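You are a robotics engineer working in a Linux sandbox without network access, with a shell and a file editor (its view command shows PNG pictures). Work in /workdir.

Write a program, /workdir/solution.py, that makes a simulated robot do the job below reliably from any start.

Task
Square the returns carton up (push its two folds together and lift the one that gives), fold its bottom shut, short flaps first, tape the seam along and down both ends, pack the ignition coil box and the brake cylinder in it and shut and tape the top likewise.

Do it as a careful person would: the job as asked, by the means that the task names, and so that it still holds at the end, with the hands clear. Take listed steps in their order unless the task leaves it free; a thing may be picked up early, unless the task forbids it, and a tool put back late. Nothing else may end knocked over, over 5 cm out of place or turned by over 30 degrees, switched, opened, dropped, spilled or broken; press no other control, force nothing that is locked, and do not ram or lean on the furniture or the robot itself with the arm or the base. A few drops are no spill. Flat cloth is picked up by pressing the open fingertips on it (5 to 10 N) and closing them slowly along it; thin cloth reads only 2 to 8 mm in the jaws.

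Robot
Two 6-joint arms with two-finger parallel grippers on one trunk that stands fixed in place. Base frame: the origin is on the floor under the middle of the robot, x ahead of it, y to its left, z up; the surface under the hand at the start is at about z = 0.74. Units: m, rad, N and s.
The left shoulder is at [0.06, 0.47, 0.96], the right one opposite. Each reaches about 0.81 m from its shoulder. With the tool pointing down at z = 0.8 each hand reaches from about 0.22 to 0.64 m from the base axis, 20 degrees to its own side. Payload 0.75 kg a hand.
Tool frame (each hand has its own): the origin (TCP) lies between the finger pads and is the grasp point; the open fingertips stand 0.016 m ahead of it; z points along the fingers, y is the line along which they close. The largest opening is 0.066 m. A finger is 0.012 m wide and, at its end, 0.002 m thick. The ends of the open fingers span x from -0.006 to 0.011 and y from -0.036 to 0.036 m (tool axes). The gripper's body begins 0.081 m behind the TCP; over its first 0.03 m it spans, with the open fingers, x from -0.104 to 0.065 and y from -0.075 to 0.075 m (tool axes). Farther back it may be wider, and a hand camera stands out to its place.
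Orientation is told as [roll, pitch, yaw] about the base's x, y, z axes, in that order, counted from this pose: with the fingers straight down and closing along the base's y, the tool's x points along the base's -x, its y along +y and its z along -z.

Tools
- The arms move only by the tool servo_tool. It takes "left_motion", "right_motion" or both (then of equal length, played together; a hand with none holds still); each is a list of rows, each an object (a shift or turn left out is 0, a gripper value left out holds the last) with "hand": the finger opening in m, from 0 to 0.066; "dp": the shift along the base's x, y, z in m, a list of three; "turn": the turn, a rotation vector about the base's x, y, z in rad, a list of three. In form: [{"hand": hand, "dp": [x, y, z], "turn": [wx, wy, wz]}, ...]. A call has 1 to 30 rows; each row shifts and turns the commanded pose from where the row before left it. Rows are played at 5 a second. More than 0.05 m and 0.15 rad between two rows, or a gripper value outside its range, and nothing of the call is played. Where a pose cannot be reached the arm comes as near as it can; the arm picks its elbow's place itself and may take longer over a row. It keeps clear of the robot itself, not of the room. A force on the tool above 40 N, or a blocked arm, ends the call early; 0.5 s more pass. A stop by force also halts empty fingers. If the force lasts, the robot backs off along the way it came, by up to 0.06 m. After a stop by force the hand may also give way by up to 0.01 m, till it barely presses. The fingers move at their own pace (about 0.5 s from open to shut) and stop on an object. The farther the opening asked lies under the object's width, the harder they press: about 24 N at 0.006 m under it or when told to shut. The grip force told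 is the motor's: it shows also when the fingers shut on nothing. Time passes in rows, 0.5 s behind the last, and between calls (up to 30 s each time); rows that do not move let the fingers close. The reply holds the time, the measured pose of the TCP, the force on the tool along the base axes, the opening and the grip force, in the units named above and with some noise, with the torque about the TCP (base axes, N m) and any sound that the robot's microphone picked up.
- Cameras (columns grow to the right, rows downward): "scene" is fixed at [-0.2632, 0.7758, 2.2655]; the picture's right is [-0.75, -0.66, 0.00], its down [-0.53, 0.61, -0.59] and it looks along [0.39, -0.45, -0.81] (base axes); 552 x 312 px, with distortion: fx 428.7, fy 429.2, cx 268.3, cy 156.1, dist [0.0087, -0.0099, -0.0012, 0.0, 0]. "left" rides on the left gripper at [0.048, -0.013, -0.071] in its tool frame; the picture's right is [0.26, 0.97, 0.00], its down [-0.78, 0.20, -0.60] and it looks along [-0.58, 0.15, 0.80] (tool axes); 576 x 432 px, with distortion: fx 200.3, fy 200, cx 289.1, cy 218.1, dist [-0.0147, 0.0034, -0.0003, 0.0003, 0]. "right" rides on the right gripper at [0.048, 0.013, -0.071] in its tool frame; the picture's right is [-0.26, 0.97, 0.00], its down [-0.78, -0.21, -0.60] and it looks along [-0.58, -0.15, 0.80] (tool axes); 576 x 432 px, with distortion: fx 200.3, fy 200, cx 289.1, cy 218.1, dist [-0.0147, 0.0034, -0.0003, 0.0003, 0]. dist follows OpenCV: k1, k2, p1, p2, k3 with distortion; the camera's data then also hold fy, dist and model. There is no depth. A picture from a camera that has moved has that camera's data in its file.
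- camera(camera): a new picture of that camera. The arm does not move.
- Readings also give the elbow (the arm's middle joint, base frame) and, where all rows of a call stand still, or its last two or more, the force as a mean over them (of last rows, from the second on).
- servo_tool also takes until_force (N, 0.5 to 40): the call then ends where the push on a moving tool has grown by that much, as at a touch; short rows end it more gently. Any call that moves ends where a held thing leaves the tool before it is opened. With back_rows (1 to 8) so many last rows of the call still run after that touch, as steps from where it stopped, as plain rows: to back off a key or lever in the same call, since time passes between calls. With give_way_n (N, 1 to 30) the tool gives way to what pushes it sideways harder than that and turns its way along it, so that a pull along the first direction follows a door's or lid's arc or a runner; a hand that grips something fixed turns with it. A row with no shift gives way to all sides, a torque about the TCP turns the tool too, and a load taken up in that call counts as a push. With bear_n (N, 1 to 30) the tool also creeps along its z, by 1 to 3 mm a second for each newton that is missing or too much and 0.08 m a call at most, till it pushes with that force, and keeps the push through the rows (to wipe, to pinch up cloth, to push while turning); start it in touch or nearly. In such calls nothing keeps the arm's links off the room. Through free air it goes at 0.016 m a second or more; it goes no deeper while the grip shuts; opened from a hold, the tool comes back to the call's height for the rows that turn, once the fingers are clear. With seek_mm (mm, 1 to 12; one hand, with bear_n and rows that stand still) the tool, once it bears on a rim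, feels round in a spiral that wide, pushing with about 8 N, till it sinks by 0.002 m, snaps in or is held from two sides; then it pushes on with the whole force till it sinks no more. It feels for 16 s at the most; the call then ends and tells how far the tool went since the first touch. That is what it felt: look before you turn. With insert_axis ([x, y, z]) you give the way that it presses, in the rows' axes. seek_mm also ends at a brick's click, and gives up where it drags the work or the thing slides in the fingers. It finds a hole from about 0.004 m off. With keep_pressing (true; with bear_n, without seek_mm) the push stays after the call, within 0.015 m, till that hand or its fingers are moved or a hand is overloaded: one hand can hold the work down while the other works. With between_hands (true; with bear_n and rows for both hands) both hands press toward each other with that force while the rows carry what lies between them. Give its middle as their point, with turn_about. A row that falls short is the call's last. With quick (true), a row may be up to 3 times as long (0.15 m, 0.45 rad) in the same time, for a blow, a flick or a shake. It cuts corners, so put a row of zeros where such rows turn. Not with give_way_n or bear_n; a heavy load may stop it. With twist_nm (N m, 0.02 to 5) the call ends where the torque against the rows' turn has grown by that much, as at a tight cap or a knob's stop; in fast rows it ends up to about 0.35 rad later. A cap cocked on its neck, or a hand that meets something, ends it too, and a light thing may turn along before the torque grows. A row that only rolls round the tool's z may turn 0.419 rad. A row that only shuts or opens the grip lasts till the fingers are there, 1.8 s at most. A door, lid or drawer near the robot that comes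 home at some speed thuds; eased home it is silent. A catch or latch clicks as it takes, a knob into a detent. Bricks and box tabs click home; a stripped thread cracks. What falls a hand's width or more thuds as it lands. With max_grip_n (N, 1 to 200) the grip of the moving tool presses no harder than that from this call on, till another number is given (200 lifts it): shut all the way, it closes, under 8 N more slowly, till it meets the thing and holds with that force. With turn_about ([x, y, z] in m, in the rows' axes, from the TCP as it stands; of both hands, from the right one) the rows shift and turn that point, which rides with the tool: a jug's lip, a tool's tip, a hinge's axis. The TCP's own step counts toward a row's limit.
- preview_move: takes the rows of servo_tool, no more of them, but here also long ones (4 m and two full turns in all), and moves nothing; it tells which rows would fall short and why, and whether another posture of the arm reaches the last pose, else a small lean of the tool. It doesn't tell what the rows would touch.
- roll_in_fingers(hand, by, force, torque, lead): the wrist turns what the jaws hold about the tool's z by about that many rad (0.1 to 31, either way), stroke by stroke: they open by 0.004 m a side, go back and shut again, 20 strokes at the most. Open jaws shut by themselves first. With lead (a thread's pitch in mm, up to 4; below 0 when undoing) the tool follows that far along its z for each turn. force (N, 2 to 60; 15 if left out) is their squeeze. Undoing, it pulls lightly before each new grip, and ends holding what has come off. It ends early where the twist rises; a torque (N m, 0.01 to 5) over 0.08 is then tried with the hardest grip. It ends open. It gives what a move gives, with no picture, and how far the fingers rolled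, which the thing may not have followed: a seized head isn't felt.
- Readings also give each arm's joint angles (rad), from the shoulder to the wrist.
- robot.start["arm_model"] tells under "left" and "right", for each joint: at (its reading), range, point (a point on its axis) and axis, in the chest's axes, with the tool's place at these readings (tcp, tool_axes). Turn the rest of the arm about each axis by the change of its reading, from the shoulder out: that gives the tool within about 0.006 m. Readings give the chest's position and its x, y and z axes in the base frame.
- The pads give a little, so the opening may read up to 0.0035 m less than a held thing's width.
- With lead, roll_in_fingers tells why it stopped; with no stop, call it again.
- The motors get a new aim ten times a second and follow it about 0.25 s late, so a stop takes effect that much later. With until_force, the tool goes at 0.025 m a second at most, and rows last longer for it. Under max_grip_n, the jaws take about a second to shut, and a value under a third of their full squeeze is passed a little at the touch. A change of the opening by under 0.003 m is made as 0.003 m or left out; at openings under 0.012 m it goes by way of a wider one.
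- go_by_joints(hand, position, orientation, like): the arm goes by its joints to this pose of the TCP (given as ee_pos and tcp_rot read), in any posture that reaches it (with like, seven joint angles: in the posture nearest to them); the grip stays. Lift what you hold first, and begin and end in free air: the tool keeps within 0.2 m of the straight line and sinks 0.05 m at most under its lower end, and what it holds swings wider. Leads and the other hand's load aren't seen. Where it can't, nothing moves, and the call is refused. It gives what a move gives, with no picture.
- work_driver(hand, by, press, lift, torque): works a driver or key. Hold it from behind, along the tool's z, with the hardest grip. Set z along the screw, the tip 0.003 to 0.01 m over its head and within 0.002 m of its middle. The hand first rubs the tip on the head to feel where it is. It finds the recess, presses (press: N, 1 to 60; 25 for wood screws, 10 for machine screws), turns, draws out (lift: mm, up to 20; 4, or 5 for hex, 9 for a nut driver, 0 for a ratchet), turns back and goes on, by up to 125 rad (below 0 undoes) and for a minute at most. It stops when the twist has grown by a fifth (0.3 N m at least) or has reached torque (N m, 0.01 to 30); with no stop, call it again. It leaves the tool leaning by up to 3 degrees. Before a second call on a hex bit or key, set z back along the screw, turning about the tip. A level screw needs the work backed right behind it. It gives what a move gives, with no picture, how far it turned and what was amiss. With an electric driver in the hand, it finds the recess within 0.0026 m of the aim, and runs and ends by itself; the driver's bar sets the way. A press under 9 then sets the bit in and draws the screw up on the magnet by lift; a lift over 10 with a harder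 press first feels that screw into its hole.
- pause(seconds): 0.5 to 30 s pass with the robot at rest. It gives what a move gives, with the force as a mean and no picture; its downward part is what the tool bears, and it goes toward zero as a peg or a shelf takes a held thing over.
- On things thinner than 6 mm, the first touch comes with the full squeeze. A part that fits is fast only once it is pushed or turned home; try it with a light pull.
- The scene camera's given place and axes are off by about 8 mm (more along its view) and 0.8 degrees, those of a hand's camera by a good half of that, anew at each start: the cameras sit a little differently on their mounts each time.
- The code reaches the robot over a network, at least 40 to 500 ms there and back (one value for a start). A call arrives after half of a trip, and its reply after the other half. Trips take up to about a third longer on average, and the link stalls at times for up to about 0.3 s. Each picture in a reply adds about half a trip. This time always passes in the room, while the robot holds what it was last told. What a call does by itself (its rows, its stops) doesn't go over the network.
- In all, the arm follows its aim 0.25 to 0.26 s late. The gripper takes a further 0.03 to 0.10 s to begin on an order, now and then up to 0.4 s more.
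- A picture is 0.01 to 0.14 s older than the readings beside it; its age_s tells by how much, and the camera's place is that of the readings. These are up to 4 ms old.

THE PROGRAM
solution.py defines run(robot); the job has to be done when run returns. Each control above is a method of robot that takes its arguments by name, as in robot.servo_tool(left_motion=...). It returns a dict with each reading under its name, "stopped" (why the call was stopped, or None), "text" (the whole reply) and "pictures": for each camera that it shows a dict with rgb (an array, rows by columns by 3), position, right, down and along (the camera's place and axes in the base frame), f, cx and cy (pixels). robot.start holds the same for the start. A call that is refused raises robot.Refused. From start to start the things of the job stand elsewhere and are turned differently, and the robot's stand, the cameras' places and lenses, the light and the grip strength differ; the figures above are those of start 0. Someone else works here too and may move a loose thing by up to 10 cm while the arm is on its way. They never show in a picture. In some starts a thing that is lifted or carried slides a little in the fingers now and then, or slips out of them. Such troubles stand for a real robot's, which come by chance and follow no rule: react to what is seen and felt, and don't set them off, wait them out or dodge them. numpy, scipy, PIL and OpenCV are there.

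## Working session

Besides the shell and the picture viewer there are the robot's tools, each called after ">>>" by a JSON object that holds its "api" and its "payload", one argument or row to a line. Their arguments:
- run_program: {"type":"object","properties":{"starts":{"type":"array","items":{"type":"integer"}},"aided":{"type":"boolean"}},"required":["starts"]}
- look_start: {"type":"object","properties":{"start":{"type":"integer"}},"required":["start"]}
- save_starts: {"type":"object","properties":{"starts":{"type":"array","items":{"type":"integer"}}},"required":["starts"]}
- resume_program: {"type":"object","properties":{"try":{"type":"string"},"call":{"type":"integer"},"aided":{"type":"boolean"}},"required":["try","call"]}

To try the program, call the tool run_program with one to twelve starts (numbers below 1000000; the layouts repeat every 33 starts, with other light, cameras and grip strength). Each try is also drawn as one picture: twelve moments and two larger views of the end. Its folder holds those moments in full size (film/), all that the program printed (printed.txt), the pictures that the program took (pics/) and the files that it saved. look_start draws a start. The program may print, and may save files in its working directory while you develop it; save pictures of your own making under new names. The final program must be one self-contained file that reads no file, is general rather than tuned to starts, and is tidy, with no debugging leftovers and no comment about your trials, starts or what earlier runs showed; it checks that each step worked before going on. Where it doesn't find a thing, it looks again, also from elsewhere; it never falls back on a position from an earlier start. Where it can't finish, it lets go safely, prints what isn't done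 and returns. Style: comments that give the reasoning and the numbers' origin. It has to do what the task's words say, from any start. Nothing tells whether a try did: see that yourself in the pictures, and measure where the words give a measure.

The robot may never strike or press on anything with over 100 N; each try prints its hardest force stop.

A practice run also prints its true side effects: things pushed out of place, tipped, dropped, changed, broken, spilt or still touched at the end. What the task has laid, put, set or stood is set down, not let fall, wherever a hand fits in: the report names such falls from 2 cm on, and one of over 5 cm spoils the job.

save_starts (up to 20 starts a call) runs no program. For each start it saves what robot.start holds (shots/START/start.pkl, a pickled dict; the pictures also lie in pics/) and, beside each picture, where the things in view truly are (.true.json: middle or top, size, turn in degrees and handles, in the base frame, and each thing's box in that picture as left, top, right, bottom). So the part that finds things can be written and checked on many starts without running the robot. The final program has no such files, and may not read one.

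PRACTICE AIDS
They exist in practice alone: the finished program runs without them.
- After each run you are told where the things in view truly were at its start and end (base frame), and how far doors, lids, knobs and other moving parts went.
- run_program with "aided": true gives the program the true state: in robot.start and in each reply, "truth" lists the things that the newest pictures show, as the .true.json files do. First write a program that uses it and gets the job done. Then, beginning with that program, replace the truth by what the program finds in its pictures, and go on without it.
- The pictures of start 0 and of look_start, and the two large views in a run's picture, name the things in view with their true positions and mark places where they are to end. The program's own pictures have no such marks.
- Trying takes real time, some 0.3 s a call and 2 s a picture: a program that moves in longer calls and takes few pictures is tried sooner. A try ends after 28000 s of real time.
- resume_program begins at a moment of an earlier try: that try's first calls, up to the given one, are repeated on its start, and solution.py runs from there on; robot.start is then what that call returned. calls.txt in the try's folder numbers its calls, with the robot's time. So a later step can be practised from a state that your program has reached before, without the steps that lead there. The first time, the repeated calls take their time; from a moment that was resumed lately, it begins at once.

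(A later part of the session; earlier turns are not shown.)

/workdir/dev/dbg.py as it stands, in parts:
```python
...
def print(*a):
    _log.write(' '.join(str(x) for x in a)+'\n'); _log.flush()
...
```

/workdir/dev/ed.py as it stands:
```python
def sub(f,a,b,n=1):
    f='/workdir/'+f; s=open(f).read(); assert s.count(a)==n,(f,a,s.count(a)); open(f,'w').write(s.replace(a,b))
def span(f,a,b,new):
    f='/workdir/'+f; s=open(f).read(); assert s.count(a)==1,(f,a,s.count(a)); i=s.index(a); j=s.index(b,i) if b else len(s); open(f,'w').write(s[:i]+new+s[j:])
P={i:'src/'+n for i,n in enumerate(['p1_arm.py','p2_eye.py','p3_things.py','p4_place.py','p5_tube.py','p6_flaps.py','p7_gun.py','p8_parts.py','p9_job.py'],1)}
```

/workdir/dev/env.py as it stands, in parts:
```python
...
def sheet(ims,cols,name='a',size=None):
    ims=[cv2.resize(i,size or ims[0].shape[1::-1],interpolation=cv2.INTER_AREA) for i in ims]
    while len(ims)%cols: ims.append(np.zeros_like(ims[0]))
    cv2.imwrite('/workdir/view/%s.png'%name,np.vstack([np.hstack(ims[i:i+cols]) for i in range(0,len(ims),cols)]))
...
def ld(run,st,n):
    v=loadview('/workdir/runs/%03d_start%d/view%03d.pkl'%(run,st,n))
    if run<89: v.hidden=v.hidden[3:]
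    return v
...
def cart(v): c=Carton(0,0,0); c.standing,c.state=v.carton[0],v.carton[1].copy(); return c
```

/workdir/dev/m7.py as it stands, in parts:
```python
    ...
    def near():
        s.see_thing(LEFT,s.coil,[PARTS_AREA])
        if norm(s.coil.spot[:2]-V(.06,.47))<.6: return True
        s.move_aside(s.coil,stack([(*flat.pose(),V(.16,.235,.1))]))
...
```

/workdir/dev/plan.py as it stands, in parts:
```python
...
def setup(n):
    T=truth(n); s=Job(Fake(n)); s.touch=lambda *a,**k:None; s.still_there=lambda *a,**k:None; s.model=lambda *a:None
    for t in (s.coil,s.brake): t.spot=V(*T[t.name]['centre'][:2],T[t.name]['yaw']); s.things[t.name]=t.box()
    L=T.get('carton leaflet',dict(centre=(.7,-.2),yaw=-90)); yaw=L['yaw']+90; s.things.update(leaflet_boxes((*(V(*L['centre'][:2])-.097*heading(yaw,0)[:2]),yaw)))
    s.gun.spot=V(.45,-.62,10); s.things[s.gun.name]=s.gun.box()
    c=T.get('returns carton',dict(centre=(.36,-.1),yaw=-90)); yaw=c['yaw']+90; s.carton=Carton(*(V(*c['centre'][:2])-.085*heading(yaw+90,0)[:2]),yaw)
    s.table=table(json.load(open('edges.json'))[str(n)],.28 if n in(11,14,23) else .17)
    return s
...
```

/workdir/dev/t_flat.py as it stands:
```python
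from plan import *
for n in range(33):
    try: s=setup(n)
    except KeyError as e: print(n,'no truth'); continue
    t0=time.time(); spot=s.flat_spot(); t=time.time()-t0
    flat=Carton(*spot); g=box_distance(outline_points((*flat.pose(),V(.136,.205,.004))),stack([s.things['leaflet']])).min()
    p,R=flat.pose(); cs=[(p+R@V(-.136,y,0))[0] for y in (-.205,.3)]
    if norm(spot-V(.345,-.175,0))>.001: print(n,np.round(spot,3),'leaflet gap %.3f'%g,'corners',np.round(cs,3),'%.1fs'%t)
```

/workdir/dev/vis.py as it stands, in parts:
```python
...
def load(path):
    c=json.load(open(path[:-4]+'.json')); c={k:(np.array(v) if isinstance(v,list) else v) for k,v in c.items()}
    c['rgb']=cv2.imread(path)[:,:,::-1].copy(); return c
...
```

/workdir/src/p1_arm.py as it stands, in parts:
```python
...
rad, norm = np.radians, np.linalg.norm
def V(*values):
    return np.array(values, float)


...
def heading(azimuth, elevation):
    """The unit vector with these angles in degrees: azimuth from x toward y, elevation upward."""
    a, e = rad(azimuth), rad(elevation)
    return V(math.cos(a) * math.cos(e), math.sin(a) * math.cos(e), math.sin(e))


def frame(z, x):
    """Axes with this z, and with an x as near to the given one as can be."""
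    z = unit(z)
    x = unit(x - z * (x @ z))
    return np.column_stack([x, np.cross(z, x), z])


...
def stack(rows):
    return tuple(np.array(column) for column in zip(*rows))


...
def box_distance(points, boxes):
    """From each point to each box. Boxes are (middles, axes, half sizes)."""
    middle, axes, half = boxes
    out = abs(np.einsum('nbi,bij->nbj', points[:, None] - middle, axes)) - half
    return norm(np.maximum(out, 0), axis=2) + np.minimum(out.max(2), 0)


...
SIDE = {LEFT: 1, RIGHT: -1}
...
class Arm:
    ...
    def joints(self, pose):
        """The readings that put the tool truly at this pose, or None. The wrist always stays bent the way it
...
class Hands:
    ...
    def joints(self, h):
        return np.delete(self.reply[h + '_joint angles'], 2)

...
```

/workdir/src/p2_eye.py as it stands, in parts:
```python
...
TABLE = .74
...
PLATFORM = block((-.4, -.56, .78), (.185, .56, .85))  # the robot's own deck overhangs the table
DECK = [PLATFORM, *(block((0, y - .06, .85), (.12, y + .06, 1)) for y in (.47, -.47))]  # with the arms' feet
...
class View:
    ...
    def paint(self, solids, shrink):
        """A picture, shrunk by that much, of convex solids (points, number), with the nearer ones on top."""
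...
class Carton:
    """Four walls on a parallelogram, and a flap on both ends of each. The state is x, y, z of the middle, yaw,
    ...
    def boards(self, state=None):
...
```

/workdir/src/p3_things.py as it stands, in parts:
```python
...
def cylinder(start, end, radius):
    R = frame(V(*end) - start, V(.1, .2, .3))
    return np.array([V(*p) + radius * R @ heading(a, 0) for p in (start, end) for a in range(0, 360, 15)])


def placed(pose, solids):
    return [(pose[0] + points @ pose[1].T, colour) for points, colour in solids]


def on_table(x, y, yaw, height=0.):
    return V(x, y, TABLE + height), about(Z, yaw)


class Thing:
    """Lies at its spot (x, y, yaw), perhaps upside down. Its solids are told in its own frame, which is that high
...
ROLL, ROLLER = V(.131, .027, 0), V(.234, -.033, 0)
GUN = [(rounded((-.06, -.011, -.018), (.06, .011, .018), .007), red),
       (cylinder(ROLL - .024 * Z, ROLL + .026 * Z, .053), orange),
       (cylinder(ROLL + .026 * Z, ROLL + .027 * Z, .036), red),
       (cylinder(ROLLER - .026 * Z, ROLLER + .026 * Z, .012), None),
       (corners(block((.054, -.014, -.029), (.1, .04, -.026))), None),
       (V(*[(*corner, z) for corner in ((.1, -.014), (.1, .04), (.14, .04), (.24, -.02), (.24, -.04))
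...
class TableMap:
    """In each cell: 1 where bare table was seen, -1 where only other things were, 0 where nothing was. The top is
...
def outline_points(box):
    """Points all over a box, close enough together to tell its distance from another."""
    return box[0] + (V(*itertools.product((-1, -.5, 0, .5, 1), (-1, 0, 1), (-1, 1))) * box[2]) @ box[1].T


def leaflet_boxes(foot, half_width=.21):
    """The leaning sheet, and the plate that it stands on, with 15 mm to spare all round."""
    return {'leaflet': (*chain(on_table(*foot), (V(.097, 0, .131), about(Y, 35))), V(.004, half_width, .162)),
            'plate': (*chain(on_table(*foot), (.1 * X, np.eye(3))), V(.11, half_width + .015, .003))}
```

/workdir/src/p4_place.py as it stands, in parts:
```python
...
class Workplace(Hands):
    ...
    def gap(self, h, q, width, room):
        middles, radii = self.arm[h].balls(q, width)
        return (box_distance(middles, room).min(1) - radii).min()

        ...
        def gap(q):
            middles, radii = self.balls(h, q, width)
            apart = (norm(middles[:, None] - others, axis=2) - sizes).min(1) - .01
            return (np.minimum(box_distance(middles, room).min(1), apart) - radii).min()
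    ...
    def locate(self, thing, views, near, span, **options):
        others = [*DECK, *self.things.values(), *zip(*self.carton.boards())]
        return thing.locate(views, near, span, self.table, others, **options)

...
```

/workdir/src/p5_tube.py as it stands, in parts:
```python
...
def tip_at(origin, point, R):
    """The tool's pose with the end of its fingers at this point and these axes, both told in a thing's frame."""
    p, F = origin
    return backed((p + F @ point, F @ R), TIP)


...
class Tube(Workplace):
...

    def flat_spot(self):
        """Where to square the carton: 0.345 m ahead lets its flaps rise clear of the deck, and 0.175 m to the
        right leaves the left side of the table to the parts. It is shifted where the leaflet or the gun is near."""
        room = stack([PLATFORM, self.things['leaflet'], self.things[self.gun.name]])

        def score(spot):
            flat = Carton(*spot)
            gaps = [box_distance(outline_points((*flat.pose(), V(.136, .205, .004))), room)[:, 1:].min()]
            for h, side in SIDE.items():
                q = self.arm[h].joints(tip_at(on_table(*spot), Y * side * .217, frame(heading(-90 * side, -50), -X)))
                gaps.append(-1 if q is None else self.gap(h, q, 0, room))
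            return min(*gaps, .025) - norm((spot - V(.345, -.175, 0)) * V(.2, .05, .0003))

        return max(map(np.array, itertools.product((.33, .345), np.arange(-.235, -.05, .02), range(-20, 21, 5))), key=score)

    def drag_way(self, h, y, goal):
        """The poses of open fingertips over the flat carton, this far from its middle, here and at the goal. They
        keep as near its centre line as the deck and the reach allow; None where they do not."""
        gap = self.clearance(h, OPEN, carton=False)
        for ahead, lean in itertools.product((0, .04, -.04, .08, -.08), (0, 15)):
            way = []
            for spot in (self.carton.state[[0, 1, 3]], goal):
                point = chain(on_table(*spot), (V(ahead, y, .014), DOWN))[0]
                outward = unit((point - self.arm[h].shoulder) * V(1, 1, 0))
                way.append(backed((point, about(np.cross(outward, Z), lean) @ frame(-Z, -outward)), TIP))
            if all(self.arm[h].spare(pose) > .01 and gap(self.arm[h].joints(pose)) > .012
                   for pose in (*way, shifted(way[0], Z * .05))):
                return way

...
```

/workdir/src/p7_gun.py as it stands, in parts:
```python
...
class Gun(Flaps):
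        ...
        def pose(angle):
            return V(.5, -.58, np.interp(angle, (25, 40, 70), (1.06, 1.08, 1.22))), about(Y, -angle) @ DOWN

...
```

```bash
cd /workdir/dev; python3 - <<'E'
from ed import *
span(P[5],'    def flat_spot(self):','    def drag_way','''    def flat_spot(self):
        """Where to square the carton: 0.345 m ahead lets its flaps rise clear of the deck, and 0.175 m to the
        right leaves the left side of the table to the parts. It is shifted where the leaflet or the gun is near."""
        room = stack([self.things['leaflet'], self.things[self.gun.name], PLATFORM])

        def score(spot):
            p, R = on_table(*spot)
            rising = p + V((-.136, -.205, .06), (-.136, .27, .06)) @ R.T  # the corners that swing past the deck
            gaps = [box_distance(outline_points((p, R, V(.136, .205, .008))), room)[:, :2].min(),
                    box_distance(rising, room)[:, 2].min()]
            for h, side in SIDE.items():
                q = self.arm[h].joints(tip_at((p, R), Y * side * .217, frame(heading(-90 * side, -50), -X)))
                gaps.append(-1 if q is None else self.gap(h, q, 0, room))
            return min(*gaps, .024) - norm((spot - V(.345, -.175, 0)) * V(.2, .05, .0003))

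        spots = itertools.product((.335, .34, .345), np.arange(-.235, 0, .02), range(-12, 13, 2))
        return max(map(np.array, spots), key=score)

''')
E
cat env.py fake.py | head -60; python3 t_flat.py
```

```text
import pickle, json, glob, time, sys
for f in sorted(glob.glob('/workdir/src/p[0-9]*.py')): exec(compile(open(f).read(),f,'exec'))
np.set_printoptions(suppress=True,precision=4,linewidth=200)
LAST=[]
import os
def LOG(*a):
    if not os.environ.get('Q'): print(*a)
def SAVE(n,im): cv2.imwrite('/workdir/view/%s.png'%n,im)
def TRACE(*a): LAST[:]=a
def drawn(i=0,scale=1):
    views,(boxes,poses),points,edges,miss=LAST; view=views[i]
    im=cv2.resize(view.rgb[:,:,::-1],None,fx=scale,fy=scale,interpolation=cv2.INTER_CUBIC)
    k,n,uv,w,free=edges[i]; m=view.pixels(located(boxes,points,k),poses[i])
    for j in range(len(k)):
        cv2.circle(im,tuple(int(round(t)) for t in (m[j]+.5)*scale-.5),1,((0,255,0) if free[j] else (255,255,0)) if w[j]>0 and abs(miss[i][j])<1.5 else (0,0,255) if free[j] else (255,0,255),-1)
    return im
def sheet(ims,cols,name='a',size=None):
    ims=[cv2.resize(i,size or ims[0].shape[1::-1],interpolation=cv2.INTER_AREA) for i in ims]
    while len(ims)%cols: ims.append(np.zeros_like(ims[0]))
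    cv2.imwrite('/workdir/view/%s.png'%name,np.vstack([np.hstack(ims[i:i+cols]) for i in range(0,len(ims),cols)]))
def start(n): return pickle.load(open('/workdir/shots/%d/start.pkl'%n,'rb'))
def truth(n):
    T={}
    for c in ('scene','left','right'):
        for t in json.load(open('/workdir/shots/%d/pics/000_%s.true.json'%(n,c)))['things']: T[t['name'].replace('returns carton ','')]=t
    return T
def loadview(f):
    d=pickle.load(open(f,'rb')); p,R=d['pose']
    if d['rgb'].ndim<3: d['rgb']=cv2.imdecode(d['rgb'],1)
    v=View(dict(rgb=d['rgb'],position=p,right=R[:,0],down=R[:,1],along=R[:,2],f=d['focus'][0],fy=d['focus'][1],cx=d['centre'][0],cy=d['centre'][1],dist=d['distortion']),d.get('cast')); v.__dict__.update(d); return v
def views(run,st=0): return [loadview(f) for f in sorted(glob.glob('/workdir/runs/%03d_start%d/view*.pkl'%(run,st)))]
def ortho(v,c,z,span=(.36,.2),res=.0005,yaw=0):
    R=about(Z,yaw); xs=np.arange(-span[0]/2,span[0]/2,res); ys=np.arange(span[1]/2,-span[1]/2,-res)
    P=np.stack(np.meshgrid(xs,ys),-1); P=np.concatenate([P,0*P[...,:1]],-1)@R.T+V(c[0],c[1],z); uv=np.float32(v.pixels(P))
    return cv2.remap(v.rgb[:,:,::-1].copy(),uv[...,0],uv[...,1],cv2.INTER_CUBIC)
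def ld(run,st,n):
    v=loadview('/workdir/runs/%03d_start%d/view%03d.pkl'%(run,st,n))
    if run<89: v.hidden=v.hidden[3:]
    return v
def lst(run,st,by):
    fs=sorted(glob.glob('/workdir/runs/%03d_start%d/view*.pkl'%(run,st)),key=lambda f:int(f.split('view')[-1][:-4]))
    return [int(f.split('view')[-1][:-4]) for f in fs if by in pickle.load(open(f,'rb'))['by']]
def cart(v): c=Carton(0,0,0); c.standing,c.state=v.carton[0],v.carton[1].copy(); return c
"""Kinematic stand-in for the robot: checks code paths and reach offline."""
from env import *
class Fake:
    def __init__(s,n=0):
        s.start=start(n); s.q={h:np.delete(s.start[h+'_joint angles'],2) for h in SIDE}; s.arm={h:Arm(h) for h in SIDE}
        s.cmd={h:s.arm[h].told(s.q[h]-s.arm[h].give(s.q[h])[0]) for h in SIDE}; s.w={h:.066 for h in SIDE}; s.t=0; s.calls=0
    def reply(s):
        r={'stopped':None,'text':'','t':s.t}; s.calls+=1
        for h in SIDE: r[h+'_joint angles']=np.insert(s.q[h],2,0); r[h+'_width']=s.w[h]; r[h+'_contact_force']=r[h+'_torque']=[0,0,0]
        return r
    def servo_tool(s,**kw):
        for h in SIDE:
            for row in kw.get(h+'_motion',[]):
                s.cmd[h]=s.cmd[h][0]+row['dp'],turn(row['turn'])@s.cmd[h][1]; s.w[h]=row.get('hand',s.w[h]); s.t+=.2
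            q=s.arm[h].joints(s.cmd[h])
            if q is not None: s.q[h]=q+s.arm[h].give(q)[0]
        return s.reply()
6 [ 0.345 -0.095  0.   ] leaflet gap 0.024 corners [0.209 0.209] 0.2s
13 [ 0.345 -0.115  0.   ] leaflet gap 0.019 corners [0.209 0.209] 0.2s
16 [ 0.34  -0.175  2.   ] leaflet gap 0.007 corners [0.211 0.194] 0.3s
```

```bash
cd /workdir/dev; python3 - <<'E'
from ed import *
span(P[5],'    def flat_spot(self):','    def drag_way','''    def flat_spot(self):
        """Where to square the carton: 0.345 m ahead lets its flaps rise clear of the deck, and 0.175 m to the
        right leaves the left side of the table to the parts. It is shifted where the leaflet or the gun is near."""
        room, plate = stack([PLATFORM, self.things['leaflet'], self.things[self.gun.name]]), self.things['plate']
        beside = stack([(*plate[:2], plate[2] + V(-.01, 0, .1)), self.things[self.gun.name]])
        outline = V(*itertools.product((-.136, .136), np.linspace(-.205, .205, 11), [0]))
        rising = V((-.136, -.205, .06), (-.136, .27, .06))  # the flaps' corners where they swing past the deck

        def score(spot):
            p, R = on_table(*spot)
            gaps = [box_distance(p + outline @ R.T, beside).min(), box_distance(p + rising @ R.T, room).min()]
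            for h, side in SIDE.items():
                q = self.arm[h].joints(tip_at((p, R), Y * side * .217, frame(heading(-90 * side, -50), -X)))
                gaps.append(-1 if q is None else self.gap(h, q, 0, room))
            return min(*gaps, .02) - norm((spot - V(.345, -.175, 0)) * V(.2, .05, .0003))

        spots = itertools.product((.335, .34, .345), np.arange(-.235, .01, .02), range(-12, 13, 2))
        return max(map(np.array, spots), key=score)

''')
E
cat > t_flat.py <<'E'
from plan import *
for n in list(range(33))+[116,113]:
    try: s=setup(n%100)
    except KeyError as e: print(n,'no truth'); continue
    if n==116: s.things.update(leaflet_boxes((.47,-.275,-8)))
    if n==113: s.things.update(leaflet_boxes((.513,-.125,18)))
    t0=time.time(); spot=s.flat_spot(); t=time.time()-t0
    flat=Carton(*spot); p,R=flat.pose(); pl=s.things['plate']; g=box_distance(p*V(1,1,0)+TABLE*Z+V(*itertools.product((-.136, .136), np.linspace(-.205, .205, 41), [0]))@R.T,stack([(*pl[:2],pl[2]+V(-.01,0,.1))])).min()
    cs=[(p+R@V(-.136,y,0))[0] for y in (-.205,.3)]
    if norm(spot-V(.345,-.175,0))>.001: print(n,np.round(spot,3),'leaflet gap %.3f'%g,'corners',np.round(cs,3),'%.1fs'%t)
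E
python3 t_flat.py; cat ../src/p8_parts.py
```

```text
6 [ 0.34  -0.135  0.   ] leaflet gap 0.020 corners [0.204 0.204] 0.4s
13 [ 0.335 -0.235  0.   ] leaflet gap 0.006 corners [0.199 0.199] 0.3s
16 [ 0.345  0.005 -4.   ] leaflet gap 0.011 corners [0.195 0.23 ] 0.3s
116 [ 0.34   0.005 -2.   ] leaflet gap 0.011 corners [0.197 0.215] 0.3s
113 [ 0.335 -0.235  0.   ] leaflet gap 0.011 corners [0.199 0.199] 0.3s


# ---------------------------------------------------------------------------------------------- the two parts

# The height of the middle, how far beyond it the fingertips go, how far the hand may lean across the part, the
# opening, the part's width and the grip. 12 N bears the coil box and spares its thin card.
HOLDS = {'ignition coil box': (.028, 0, (0,), OPEN, .05, 12), 'brake cylinder': (.019, .002, (0, -10, 10, -20, 20), .05, .033, 20)}
FAR_EDGE = {'ignition coil box': (-.005, .025, .055), 'brake cylinder': (-.015, .008, .034)}  # beside the brake's nipple
FLOOR = .006  # the carton's bottom is one or two boards thick


class Parts(Gun):

    def grasps(self, part):
        """Poses of the hand in the part's frame, each with a cost for being far from upright."""
        height, depth, leans, *_ = HOLDS[part.name]
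        return [(1e-4 * (abs(tilt) + 2 * abs(lean)),
                 tip_at((Z * height, about(Z, half) @ about(X, lean)), -depth * Z, about(Y, tilt) @ DOWN))
                for half in (0, 180) for tilt in (0, -15, 15, -30, 30, -45, 45, -58, 58) for lean in leans]

    def way_down(self, part, spot, grasp, room):
        """How much room the hand and the part have on their best straight way to this spot, and its two ends.
        Into the carton it begins above the flaps, which reach 0.19 m high."""
        inside, opening = self.in_carton(spot), HOLDS[part.name][3]
        end = shifted(chain(on_table(*spot), grasp), Z * FLOOR * inside)
        body, best = outline_points(chain(on_table(*spot), part.bounds[:2]) + part.bounds[2:]), (-1, None, None)
        for rise in [V(0, y, .215) for y in (0, .03, .06)] if inside else [.04 * Z - .05 * end[1][:, 2]]:
            shifts = np.linspace(0 * Z, rise, 7 if inside else 3)
            qs = [self.arm[LEFT].joints(shifted(end, shift)) for shift in shifts]
            if all(q is not None for q in qs) and self.gap(LEFT, qs[0], opening, stack([TABLE_TOP])) > 0:
                gap = min(*(self.gap(LEFT, q, opening, room) for q in qs), .025,
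                          box_distance((body + shifts[:, None]).reshape(-1, 3), room).min())
                if gap > best[0]:
                    best = gap, shifted(end, rise), end
        return best

    def plan(self, part, goals):
        """The ways down to the part and to the best of the goals (cost, spot) with one and the same grasp, or None."""
        boards = [b for b in zip(*self.carton.boards()) if b[0][2] > TABLE + .02 or not self.carton.standing]
        others = [box for name, box in self.things.items() if name != part.name and not self.in_carton(box[0])]
        room = stack([*DECK, *boards, *others])
        picks = [(cost, grasp, self.way_down(part, part.spot, grasp, room)) for cost, grasp in self.grasps(part)]
        best, found = -1, None
        for (price, spot), (cost, grasp, pick) in itertools.product(sorted(goals, key=lambda goal: goal[0]), picks):
            if pick[0] > .002 and pick[0] - price - cost > best:
                place = self.way_down(part, spot, grasp, room)
                score = min(pick[0], place[0]) - price - cost
                if place[0] > .002 and score > best:
                    best, found = score, (grasp, pick[1:], place[1:], spot)
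        LOG('  plan', part.name, part.spot, found and (found[3], round(best, 4), np.round(found[0][1][:, 2], 2)))
        return found

    def free_spots(self, part, keep_out):
        """Goals on the table, clear of the boxes in keep_out. Up to 0.53 m out an upright hand can take the part."""
        others = stack([box for name, box in self.things.items() if name != part.name] + [PLATFORM])
        goals = []
        for spot in itertools.product(np.arange(.26, .73, .02), np.arange(.08, .56, .02), range(0, 180, 30)):
            reach = norm(self.arm[LEFT].shoulder[:2] - spot[:2])
            if .28 < reach < .68:
                middle, axes, half = part.box(spot)
                points = outline_points((middle, axes, half))
                if (self.table.top[self.table.index(outline_points((middle, axes, half + .01)))].all()
                        and box_distance(points, keep_out).min() > 0 and box_distance(points, others).min() > .035):
                    goals.append((.1 * max(reach - .53, 0) + .02 * (.56 - spot[1]), V(*spot)))
        return goals

    def move_part(self, part, grasp, pick, place, spot):
        *_, opening, width, force = HOLDS[part.name]
        self.park(RIGHT)
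        self.travel(LEFT, pick[0], opening)
        self.still_there(LEFT, part)
        self.settle([LEFT])
        self.to({LEFT: shifted(pick[1], Z * .003)}, .01, free=True)
        self.to({LEFT: pick[1]}, .003, free=True)
        self.grip({LEFT: 0}, 8, max_grip_n=force)
        self.hold([LEFT], 1, max_grip_n=force)
        if not width - .008 < self.width(LEFT) < width + .008:
            self.grip({LEFT: opening}, max_grip_n=200)
            self.to({LEFT: pick[0]}, .015, free=True)
            raise Trouble(f'the {part.name} is not between the fingers')
        (p, R), (middle, _, half) = inverse(grasp), part.bounds
        self.load[LEFT] = V(*[(*p + R @ (middle + X * x * half[0]), norm(half[1:])) for x in (-.6, 0, .6)])
        self.holding.add(LEFT)
        self.way_back = part, pick
        del self.things[part.name]
        self.to({LEFT: pick[0]}, .012, free=True)
        self.set_down(part, place)
        part.spot = spot

    def set_down(self, part, way):
        """Lowers the part till it bears, which may be early if it has slid in the fingers."""
        self.travel(LEFT, way[0])
        self.to({LEFT: between(*way, 1 - .02 / (way[0][0] - way[1][0])[2])}, .012, free=True)
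        self.to({LEFT: shifted(way[1], Z * .014)}, .004, free=True)
        self.settle([LEFT])
        self.touch([LEFT], reach=.03)
        self.let_go(LEFT)
        self.grip({LEFT: min(OPEN, self.width(LEFT) + .012)}, 4, max_grip_n=200)
        self.to({LEFT: way[0]}, .015, free=True)

    def retreat(self):
        """A part that is still in the hand goes back to where it was taken."""
        super().retreat()
        if LEFT in self.holding:
            with contextlib.suppress(Trouble):
                self.set_down(*self.way_back)

    def rake_nearer(self, part):
        """Far out the hand can take the part only by pointing along it, so one that lies crosswise is raked nearer.
        The slanted fingers hook over its far upper edge and press on it, so that it slides and does not tip."""
        p, R = part.pose()
        outward = unit((p - self.arm[LEFT].shoulder) * V(1, 1, 0))
        along, across = (R[:, i] * np.sign(R[:, i] @ outward) for i in (0, 1))
        edge = p + np.array([along, across, Z]).T @ FAR_EDGE[part.name]
        for askew, slope in itertools.product((0, 10, -10, 20, -20, 30, -30), (50, 45, 40, 35, 30)):
            ahead = about(Z, askew) @ across
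            axes = frame(ahead - Z * math.tan(rad(slope)), Z)
            hook = edge + axes @ V(.008, 0, .003), axes
            if self.arm[LEFT].spare(hook) > .006:
                break
        else:
            raise Trouble(f'the {part.name} is out of reach')
        self.park(RIGHT)
        self.travel(LEFT, shifted(hook, Z * .04 - .04 * ahead), 0)
        self.still_there(LEFT, part)
        self.to({LEFT: shifted(hook, Z * .015)}, .008, free=True)
        self.to({LEFT: hook}, .003, push={LEFT: -6 * Z - 2 * ahead})
        self.by({LEFT: -.12 * ahead}, .006)
        self.by({LEFT: .01 * ahead + .05 * Z}, .01, free=True)
        part.spot = part.spot - V(*.12 * ahead[:2], 0)

    def move_aside(self, part, keep_out):
        plan = self.plan(part, self.free_spots(part, keep_out))
        if plan:
            self.move_part(part, *plan)
        else:
            self.rake_nearer(part)

    def see_packed(self, part):
        """Whether it lies in the carton; if so, it has its spot there."""
        seen, p = copy.copy(part), self.carton.pose()[0]
        seen.height, views = FLOOR, [self.look(h, V(*p[:2], TABLE), 90 * SIDE[h], 80, .36) for h in (RIGHT, LEFT)]
        others = [box for name, box in self.things.items() if name != part.name]
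        quality = seen.locate(views, V(*p[:2], 0), (.07, .1, 90), self.table, others)
        LOG('  see_packed', part.name, seen.spot, round(quality, 2))
        if quality > .3:
            part.spot, self.things[part.name] = seen.spot, seen.box()
        return quality > .3
```

```bash
cd /workdir; for f in runs/09[46]_start*/log.txt; do echo -n "$f: "; awk '/===== 3/,/===== 4/' $f | grep "model" | awk '{print $2,$3,$4}' | tr '\n' '|' | cut -c1-170; echo; done
```

```text
runs/094_start1/log.txt: c(354,-95,747) y24.8 W1.8|c(353,-180,748) y-2.6 W2.4|c(359,-173,782) y-3.1 W26.6|c(363,-105,829) y-3.5 W91.7|

runs/094_start2/log.txt: c(333,-228,747) y18.5 W1.7|c(350,-185,747) y-0.3 W2.0|c(352,-176,779) y-1.3 W24.7|c(353,-112,829) y0.3 W92.2|

runs/094_start3/log.txt: c(364,-250,747) y-4.1 W2.0|c(345,-177,747) y-0.3 W2.1|c(348,-170,781) y-0.9 W26.0|c(347,-101,829) y-0.9 W91.5|

runs/094_start4/log.txt: c(386,-269,747) y-21.4 W2.3|c(344,-179,748) y-10.0 W2.4|c(343,-167,747) y3.7 W2.2|c(346,-160,781) y3.0 W25.5|c(339,-95,829) y3.3 W91.7|

runs/094_start5/log.txt: c(316,-212,747) y-5.0 W1.9|c(346,-175,747) y-0.2 W2.1|c(350,-170,781) y-0.9 W25.6|c(349,-106,829) y-0.7 W91.8|

runs/094_start7/log.txt: c(375,-204,747) y-17.1 W2.2|c(348,-164,747) y2.4 W2.2|c(346,-180,747) y5.7 W2.3|c(347,-173,779) y5.3 W24.6|c(338,-106,829) y5.5 W91.6|

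runs/096_start13/log.txt: c(357,-222,746) y23.6 W1.7|c(341,-181,747) y10.8 W2.0|c(344,-176,778) y10.8 W23.9|c(327,-106,829) y5.5 W92.3|

runs/096_start14/log.txt: c(460,-254,747) y21.2 W2.1|c(376,-186,747) y16.4 W1.9|c(364,-181,747) y1.3 W1.8|c(344,-175,747) y0.5 W1.9|c(342,-195,747) y3.5 W2.0|c(348,-178,747) y-1.6 W1.9|c(353,-169,

runs/096_start16/log.txt: c(262,-143,747) y5.0 W1.8|c(334,-134,748) y-9.4 W2.6|c(329,-117,747) y-10.0 W2.3|c(330,-139,747) y-6.3 W2.0|c(331,-117,748) y-11.4 W2.4|c(325,-142,747) y-8.5 W2.2|c(330,-

runs/096_start19/log.txt: c(311,-197,747) y0.8 W2.0|c(345,-179,748) y-0.1 W2.4|c(349,-171,781) y-0.1 W25.7|c(344,-105,829) y-1.1 W92.4|

runs/096_start2/log.txt: c(332,-225,747) y18.8 W2.3|c(356,-186,747) y1.4 W2.0|c(360,-175,785) y1.2 W28.6|c(357,-111,829) y1.3 W93.0|

runs/096_start23/log.txt: c(399,-211,747) y-18.2 W2.1|c(347,-109,747) y1.4 W2.0|c(351,-101,785) y1.6 W29.1|c(344,-38,829) y2.3 W91.6|

runs/096_start3/log.txt: c(365,-250,747) y-4.4 W2.0|c(345,-181,747) y-0.5 W2.0|c(350,-176,781) y-1.3 W25.8|c(350,-106,829) y-1.0 W91.7|

runs/096_start30/log.txt: c(309,-296,746) y0.6 W1.6|c(362,-176,748) y-20.6 W2.7|c(342,-163,747) y-0.2 W2.2|c(349,-155,780) y-1.5 W25.0|c(350,-86,829) y-0.5 W91.2|
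```

```bash
cd /workdir; tail -22 runs/096_start19/log.txt | cut -c1-220; cat dev/v.py; cd dev; python3 v.py 96 19 4 0.6 799-815
```

```text
  find tape gun [ 0.4602 -0.4632  2.8157] 0.22
  find tape gun [ 0.4584 -0.4717  7.4821] 0.44
  find tape gun [ 0.4595 -0.4631  4.08  ] 0.24
  find tape gun [ 0.4596 -0.4633  2.9305] 0.22
  find tape gun [   0.4577   -0.4622 -177.6094] 0.0
  find tape gun [ 0.4613 -0.4614  2.4672] 0.23
!! TROUBLE return_gun the tape gun is not found
- return_gun #835 t1949
  find tape gun [ 0.4576 -0.4733  9.6665] 0.43
  find tape gun [ 0.4595 -0.4626  3.1349] 0.24
  find tape gun [ 0.4599 -0.4635  3.1564] 0.23
  find tape gun [   0.4576   -0.4617 -177.726 ] 0.0
  find tape gun [ 0.4608 -0.4615  2.7463] 0.25
!! TROUBLE return_gun the tape gun is not found
- return_gun #860 t2008
  find tape gun [ 0.458  -0.4721  9.2959] 0.42
  find tape gun [ 0.4594 -0.4627  3.4751] 0.23
  find tape gun [ 0.4598 -0.4628  2.7354] 0.22
  find tape gun [   0.4578   -0.4621 -177.9715] -0.0
  find tape gun [ 0.4615 -0.4617  2.452 ] 0.25
!! TROUBLE return_gun the tape gun is not found
===== 11 end
# v.py run start cols scale by|from-to ... : sheet of dumped views
from env import *
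run,st,cols,sc=int(sys.argv[1]),int(sys.argv[2]),int(sys.argv[3]),float(sys.argv[4]); ims=[]
for f in sorted(glob.glob('/workdir/runs/%03d_start%d/view*.pkl'%(run,st)),key=lambda f:int(f.split('view')[-1][:-4])):
    n=int(f.split('view')[-1][:-4])
    if any(int(a.split('-')[0])<=n<=int(a.split('-')[-1]) for a in sys.argv[5:]):
        v=loadview(f); im=cv2.resize(v.rgb[:int(v.size[1]*.62),:,::-1],None,fx=sc,fy=sc,interpolation=cv2.INTER_AREA if sc<1 else cv2.INTER_CUBIC); cv2.putText(im,'%d %s'%(n,getattr(v,'hand','')),(3,14),0,.5,(0,255,255)); ims.append(im)
sheet(ims,cols)
```

View /workdir/view/a.png

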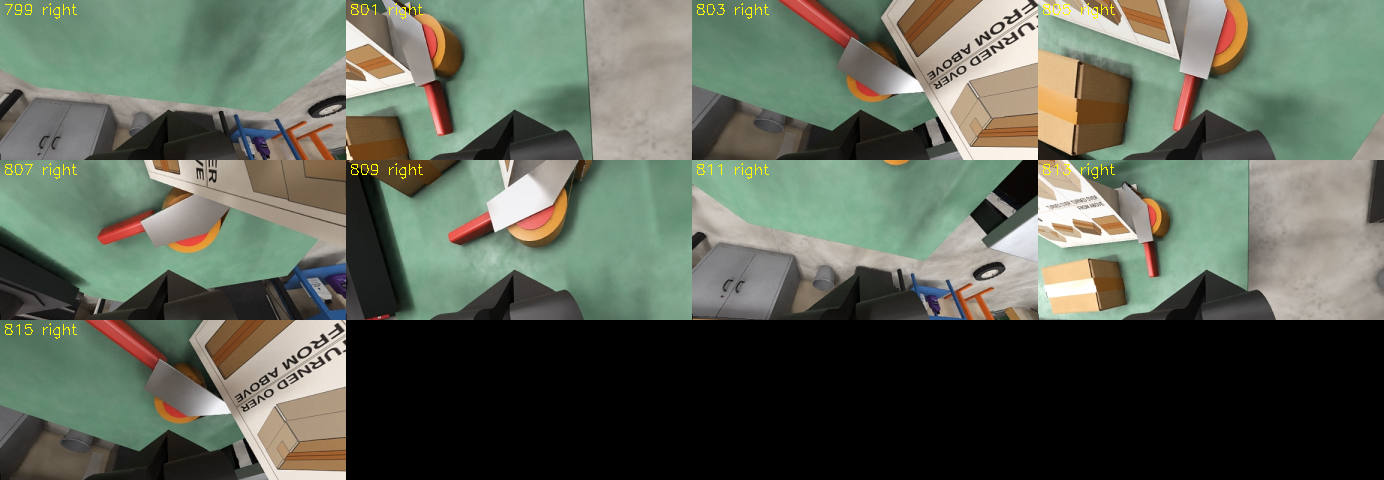

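```bash
cd /workdir; sed -n 30,214p src/p2_eye.py
```

```text
        # Ratios of the colours do not change with the brightness. Without the camera's cast, log(red / green) and
        # log(green / blue) are -0.3 and 0.18 on the table, 0.2 and 0.36 on cardboard and 0.5 and 1.1 on tape.
        r, g, b = np.log(cv2.GaussianBlur(self.rgb.astype(np.float32), (0, 0), .8) + 4).transpose(2, 0, 1)
        hues, self.light = np.stack([r - g, g - b], -1), (r + g + b) / 3
        self.cast = colour_cast(hues[self.light > 3.5]) if cast is None else cast
        self.red, self.yellow = np.float32(hues - self.cast).transpose(2, 0, 1)
        self.card = np.clip((self.red + .3) / .5, 0, 1) * np.clip((self.red + self.yellow + .05) / .5, 0, 1)

    def pixels(self, points, pose=None):
        p, R = pose or self.pose
        d = (points - p) @ R
        x, y = (d[..., i] / np.maximum(d[..., 2], 1e-3) for i in (0, 1))
        k1, k2, p1, p2, k3 = self.distortion
        r = np.minimum(x * x + y * y, 5)
        gain = 1 + r * (k1 + r * (k2 + r * k3))
        bent = [x * gain + 2 * p1 * x * y + p2 * r, y * gain + 2 * p2 * x * y + p1 * r]
        return np.stack(bent, -1) * self.focus + self.centre

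    def rays(self, uv, pose=None):
        flat = cv2.undistortPoints(((uv - self.centre) / self.focus).reshape(-1, 1, 2), np.eye(3), self.distortion)
        d = np.c_[flat[:, 0], np.ones(len(uv))] @ (pose or self.pose)[1].T
        return d / norm(d, axis=1, keepdims=True)

    def shows(self, uv, margin=5):
        return ((uv > margin) & (uv < self.size - 1 - margin)).all(-1)

    def paint(self, solids, shrink):
        """A picture, shrunk by that much, of convex solids (points, number), with the nearer ones on top."""
        picture, (eye, R) = np.zeros((self.size[::-1] // shrink).astype(int), np.uint8), self.pose
        for points, number in sorted(solids, key=lambda solid: -norm(solid[0].mean(0) - eye)):
            if ((points - eye) @ R[:, 2]).max() > .01:
                uv = np.clip((self.pixels(points) + .5) / shrink - .5, -2000, 2000)
                cv2.fillConvexPoly(picture, cv2.convexHull(np.int32(uv * 8)), number, shift=3)
        return picture

    def gains(self, colour, shrink, others=()):
        """From 1 where the picture has this colour to -1 where not; 0 where something may stand in the way."""
        image = cv2.resize(np.clip(colour(self), -1, 1), np.int32(self.size // shrink), interpolation=cv2.INTER_AREA)
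        return image * (self.paint([(corners(box), 1) for box in [*self.hidden, *others]], shrink) == 0)

    def at(self, image, points):
        """What an image of this view's size holds where the points show; 0 outside it."""
        uv = self.pixels(points)
        return sample(image, uv) * self.shows(uv)


class Match:
    """Scores solids (points, colour) by the pixels of their colours that they cover in the views."""

    def __init__(self, views, colours, shrink, others=()):
        self.views, self.shrink, self.numbers = views, shrink, {c: i + 2 for i, c in enumerate(colours)}
        self.gains = [[view.gains(colour, shrink, others) for colour in colours] for view in views]

    def covered(self, solids):
        solids = [(points, self.numbers.get(colour, 1)) for points, colour in solids]
        pictures = [view.paint(solids, self.shrink) for view in self.views]
        return np.concatenate([gain[picture == i + 2] for picture, gains in zip(pictures, self.gains)
                               for i, gain in enumerate(gains)])

    def best(self, solids, x, steps, span=0):
        """The x for which solids(x) score most, and that score: first on a grid within span, then by simplex."""
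        def loss(k):
            return -self.covered(solids(x + steps * k)).sum()

        k = V(*min(itertools.product(*(np.arange(-n, n + 1) for n in np.floor(span / steps + 1e-6))), key=loss))
        for size in (.5, -.25):
            simplex = k + size * np.eye(len(x) + 1, len(x))
            k = minimize(loss, k, method='Nelder-Mead', options=dict(initial_simplex=simplex, xatol=.03, fatol=1e9)).x
        return x + steps * k, -loss(k)


def sample(image, uv):
    return map_coordinates(image, [uv[..., 1], uv[..., 0]], order=1, mode='nearest')


def cast(origin, rays, boxes):
    """How far each ray goes till it meets one of the boxes, and that face's outward normal."""
    middle, axes, half = boxes
    start, d = np.einsum('bi,bij->bj', origin - middle, axes), np.einsum('ni,bij->nbj', rays, axes) + 1e-9
    enter = -start / d - half / abs(d)
    t = enter.max(2)
    t = np.where((t < (-start / d + half / abs(d)).min(2)) & (t > 0), t, np.inf)
    i, box = np.arange(len(rays)), t.argmin(1)
    axis = enter[i, box].argmax(1)
    return t[i, box], -axes[box, :, axis] * np.sign(d[i, box, axis])[:, None]


def edge_points(halves):
    """Points every 11 mm along the boxes' long edges: the box, the place in shares of its half sizes, the axis."""
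    return stack([(box, np.roll([t, a, b], axis), axis) for box, half in enumerate(halves)
                  for axis in np.flatnonzero(half > .011)
                  for t in np.linspace(-1, 1, 2 * int(half[axis] / .0055) + 1)[1::2]
                  for a in (1, -1) for b in (1, -1)])


def located(boxes, points, chosen):
    box, share = points[0][chosen], points[1][chosen]
    return boxes[0][box] + np.einsum('nij,nj->ni', boxes[1][box], share * boxes[2][box])


def outline(view, pose, boxes, points):
    """The edge points that should show, their outward normals in the picture, and whether the room is behind
    them (else it is a board that faces another way)."""
    (box, share, axis), eye = points, pose[0]
    i = np.arange(len(box))
    P, R = located(boxes, points, i), boxes[1][box]
    one, other = (R[i, :, (axis + k) % 3] * share[i, (axis + k) % 3, None] for k in (1, 2))
    uv = view.pixels(P, pose)
    rim = ((eye - P) * one).sum(1) * ((eye - P) * other).sum(1) < 0
    k = np.flatnonzero(rim & view.shows(uv) & ((P - eye) @ pose[1][:, 2] > .03))
    if not len(k):
        return k, np.zeros((0, 2)), np.zeros(0, bool)
    P, uv = P[k], uv[k]
    normal = (view.pixels(P + 1e-3 * R[k, :, axis[k]], pose) - uv)[:, ::-1] * V(1, -1)
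    normal *= np.sign(((view.pixels(P + 1e-4 * (one + other)[k], pose) - uv) * normal).sum(1))[:, None]
    normal /= norm(normal, axis=1, keepdims=True) + 1e-12
    depth = norm(P - eye, axis=1)
    within, beside, beyond = (cast(eye, view.rays(uv + step * normal, pose), boxes) for step in (-4, 1, 4))
    free = np.isinf(beside[0]) & np.isinf(beyond[0])
    crease = np.isfinite(within[0] + beside[0] + beyond[0]) & ((within[1] * beyond[1]).sum(1) < .8)
    keep = (free | crease) & (cast(eye, (P - eye) / depth[:, None], boxes)[0] > depth - .0015)
    for step in (-5, 5):
        keep &= cast(eye, view.rays(uv + step * normal, pose), stack(view.hidden + DECK))[0] > depth + .03
    return k[keep], normal[keep], free[keep]


def find_edges(view, uv, normal, free, reach):
    """How far out along each normal the edge really lies, and how well it shows (0: not at all). Against the
    room the cardboard's colour ends there; against another board the brightness changes."""
    steps = np.arange(-reach - 3., reach + 4)
    line, aside = uv[:, None] + steps[:, None] * normal[:, None], V(-1, 1) * normal[:, None, ::-1]
    card, light = (sum(sample(image, line + k * aside) for k in (-2, 0, 2)) / 3 for image in (view.card, view.light))
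    fall = (card[:, :-6] + card[:, 1:-5] + 2 * card[:, 2:-4] - 2 * card[:, 4:-2] - card[:, 5:-1] - card[:, 6:]) / 4
    change = 4 * abs(light[:, 2:-4] - light[:, 4:-2]) * (np.minimum(card[:, :-6], card[:, 6:]) > .5)
    score, steps = np.where(free[:, None], fall, np.minimum(change, .5 + .1 * change)), steps[3:-3]
    i, j = np.arange(len(uv)), np.clip((score * (1 - .3 * (steps / reach) ** 2)).argmax(1), 1, len(steps) - 2)
    before, peak, after = score[i, j - 1], score[i, j], score[i, j + 1]
    found = (peak >= np.maximum(before, after)) & (peak > .18)
    fine = found * .5 * (before - after) / np.minimum(before - 2 * peak + after, -1e-6)
    return steps[j] + fine, found * np.minimum(2 * peak, 1) * np.where(free, 1, .5)


def track(views, scene, guess, spread, reaches):
    """Fits scene(x) -> (boxes, the views' poses) to the edges in the views, looking for them within fewer pixels
    each round. The guess counts as right to within spread. Gives x, and for each view whether each point
    of the outline against the room was found within 1.5 pixels."""
    x, points = guess.copy(), edge_points(scene(guess)[0][2])

    def misses(x):
        boxes, poses = scene(x)
        return [((view.pixels(located(boxes, points, k), pose) - uv) * normal).sum(1)
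                for view, pose, (k, normal, uv, _, _) in zip(views, poses, edges)]

    for reach in reaches:
        (boxes, poses), edges = scene(x), []
        for view, pose in zip(views, poses):
            k, normal, free = outline(view, pose, boxes, points)
            uv = view.pixels(located(boxes, points, k), pose)
            offset, weight = find_edges(view, uv, normal, free, reach)
            edges.append((k, normal, uv + offset[:, None] * normal, weight * (free | (reach <= 6)), free))
        weight, miss, step = np.concatenate([e[3] for e in edges]), np.concatenate(misses(x)), 0 * x
        J = np.column_stack([(np.concatenate(misses(x + 1e-3 * d)) - miss) / 1e-3 for d in np.diag(spread)])
        for scale in np.geomspace(reach / 2, max(.7, reach / 8), 5):  # Geman-McClure: far misses count little
            w = weight / (1 + ((miss + J @ step) / scale) ** 2) ** 2 / (2 + scale ** 2)
            information = J.T @ (w[:, None] * J) + np.eye(len(x))
            step = -np.linalg.solve(information, J.T @ (w * miss) + (x - guess) / spread)
        x = x + step * spread
    hits = [((abs(miss) < 1.5) & (e[3] > 0))[e[4]] for miss, e in zip(misses(x), edges)]
    TRACE(views, scene(x), points, edges, misses(x))
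    return x, hits


# ---------------------------------------------------------------------------------------------- the carton

# Inside length and width, thickness of the board, length of a flap, half the height of a wall; and how far
# the hinges of the long and the short flaps lie from the middle.
LONG, SHORT, BOARD, FLAP, HALF = .24, .17, .004, .085, .0505
HINGE = (.051, .047)
FAR, R_END, NEAR, L_END = range(4)  # the walls of the standing carton; lying, the first is on the table


def cardboard(view):
    return 4 * view.card - 2.4
```

```bash
cd /workdir/dev; python3 - <<'E'
from ed import *
sub(P[3],"""       (cylinder(ROLL + .026 * Z, ROLL + .027 * Z, .036), red),
""","""       (cylinder(ROLL + .026 * Z, ROLL + .027 * Z, .036), red),
       (V(*[ROLL + .036 * heading(a, 0) - .025 * Z for a in range(22, 159, 17)]), red),
""")
E
cat > t_gun.py <<'E'
from env import *
import pickle
m=sorted(glob.glob('/workdir/runs/096_start19/mark_return_gun_*'))[-1]; d=pickle.load(open(m,'rb'))
tb=TableMap.__new__(TableMap); tb.cells,tb.top=d['cells'][0],d['cells'][1]>0; tb.points=V(.1,-1.05,TABLE)+.005*np.stack([*np.indices((180,330)),np.zeros((180,330))],-1)
ims=[]
for ns in ((803,805),(803,805,807,809),(813,815),(799,801)):
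  vs=[ld(96,19,n) for n in ns]; others=[*DECK,*vs[0].things.values(),*zip(*cart(vs[0]).boards())]
  for rolls in ((0,),(180,)):
    g=Thing('tape gun',.029,GUN); q=g.locate(vs,V(.46,-.47,0),(.1,.1,30),tb,others,rolls=rolls); print(ns,rolls,g.spot,round(q,2))
  if ns==(803,805,807,809):
    for v in vs:
        pic=v.paint([(p,{red:1,orange:2}.get(c,3)) for p,c in placed(g.pose(),GUN)],1); im=v.rgb[:,:,::-1].copy()
        for k,c in ((1,(255,0,255)),(2,(0,255,255)),(3,(255,0,0))):
            cs,_=cv2.findContours(np.uint8(pic==k),cv2.RETR_LIST,cv2.CHAIN_APPROX_NONE); cv2.drawContours(im,cs,-1,c,1)
        ims.append(im[:270])
print(vs[0].T.get('red tape gun'))
sheet(ims,2)
E
python3 t_gun.py
```

```text
(803, 805) (0,) [  0.459   -0.4584 -21.12  ] -0.07
(803, 805) (180,) [ 0.4591 -0.4634  4.4157] 0.64
(803, 805, 807, 809) (0,) [  0.4576  -0.4632 -19.3936] -0.19
(803, 805, 807, 809) (180,) [ 0.4589 -0.4635  4.3413] 0.58
(813, 815) (0,) [  0.4594  -0.4595 -21.0306] 0.01
(813, 815) (180,) [ 0.4592 -0.4622  3.0199] 0.5
(799, 801) (0,) [  0.4532  -0.4756 -13.6864] 0.32
(799, 801) (180,) [ 0.4574 -0.4754 10.4856] 0.72
{'name': 'red tape gun', 'centre': [0.546, -0.476, 0.767], 'size': [0.307, 0.125, 0.058], 'yaw': 4.0, 'tilt': 176, 'foot_top_z': [0.727, 0.808], 'handles': [[0.452, -0.465, 0.761]]}
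```

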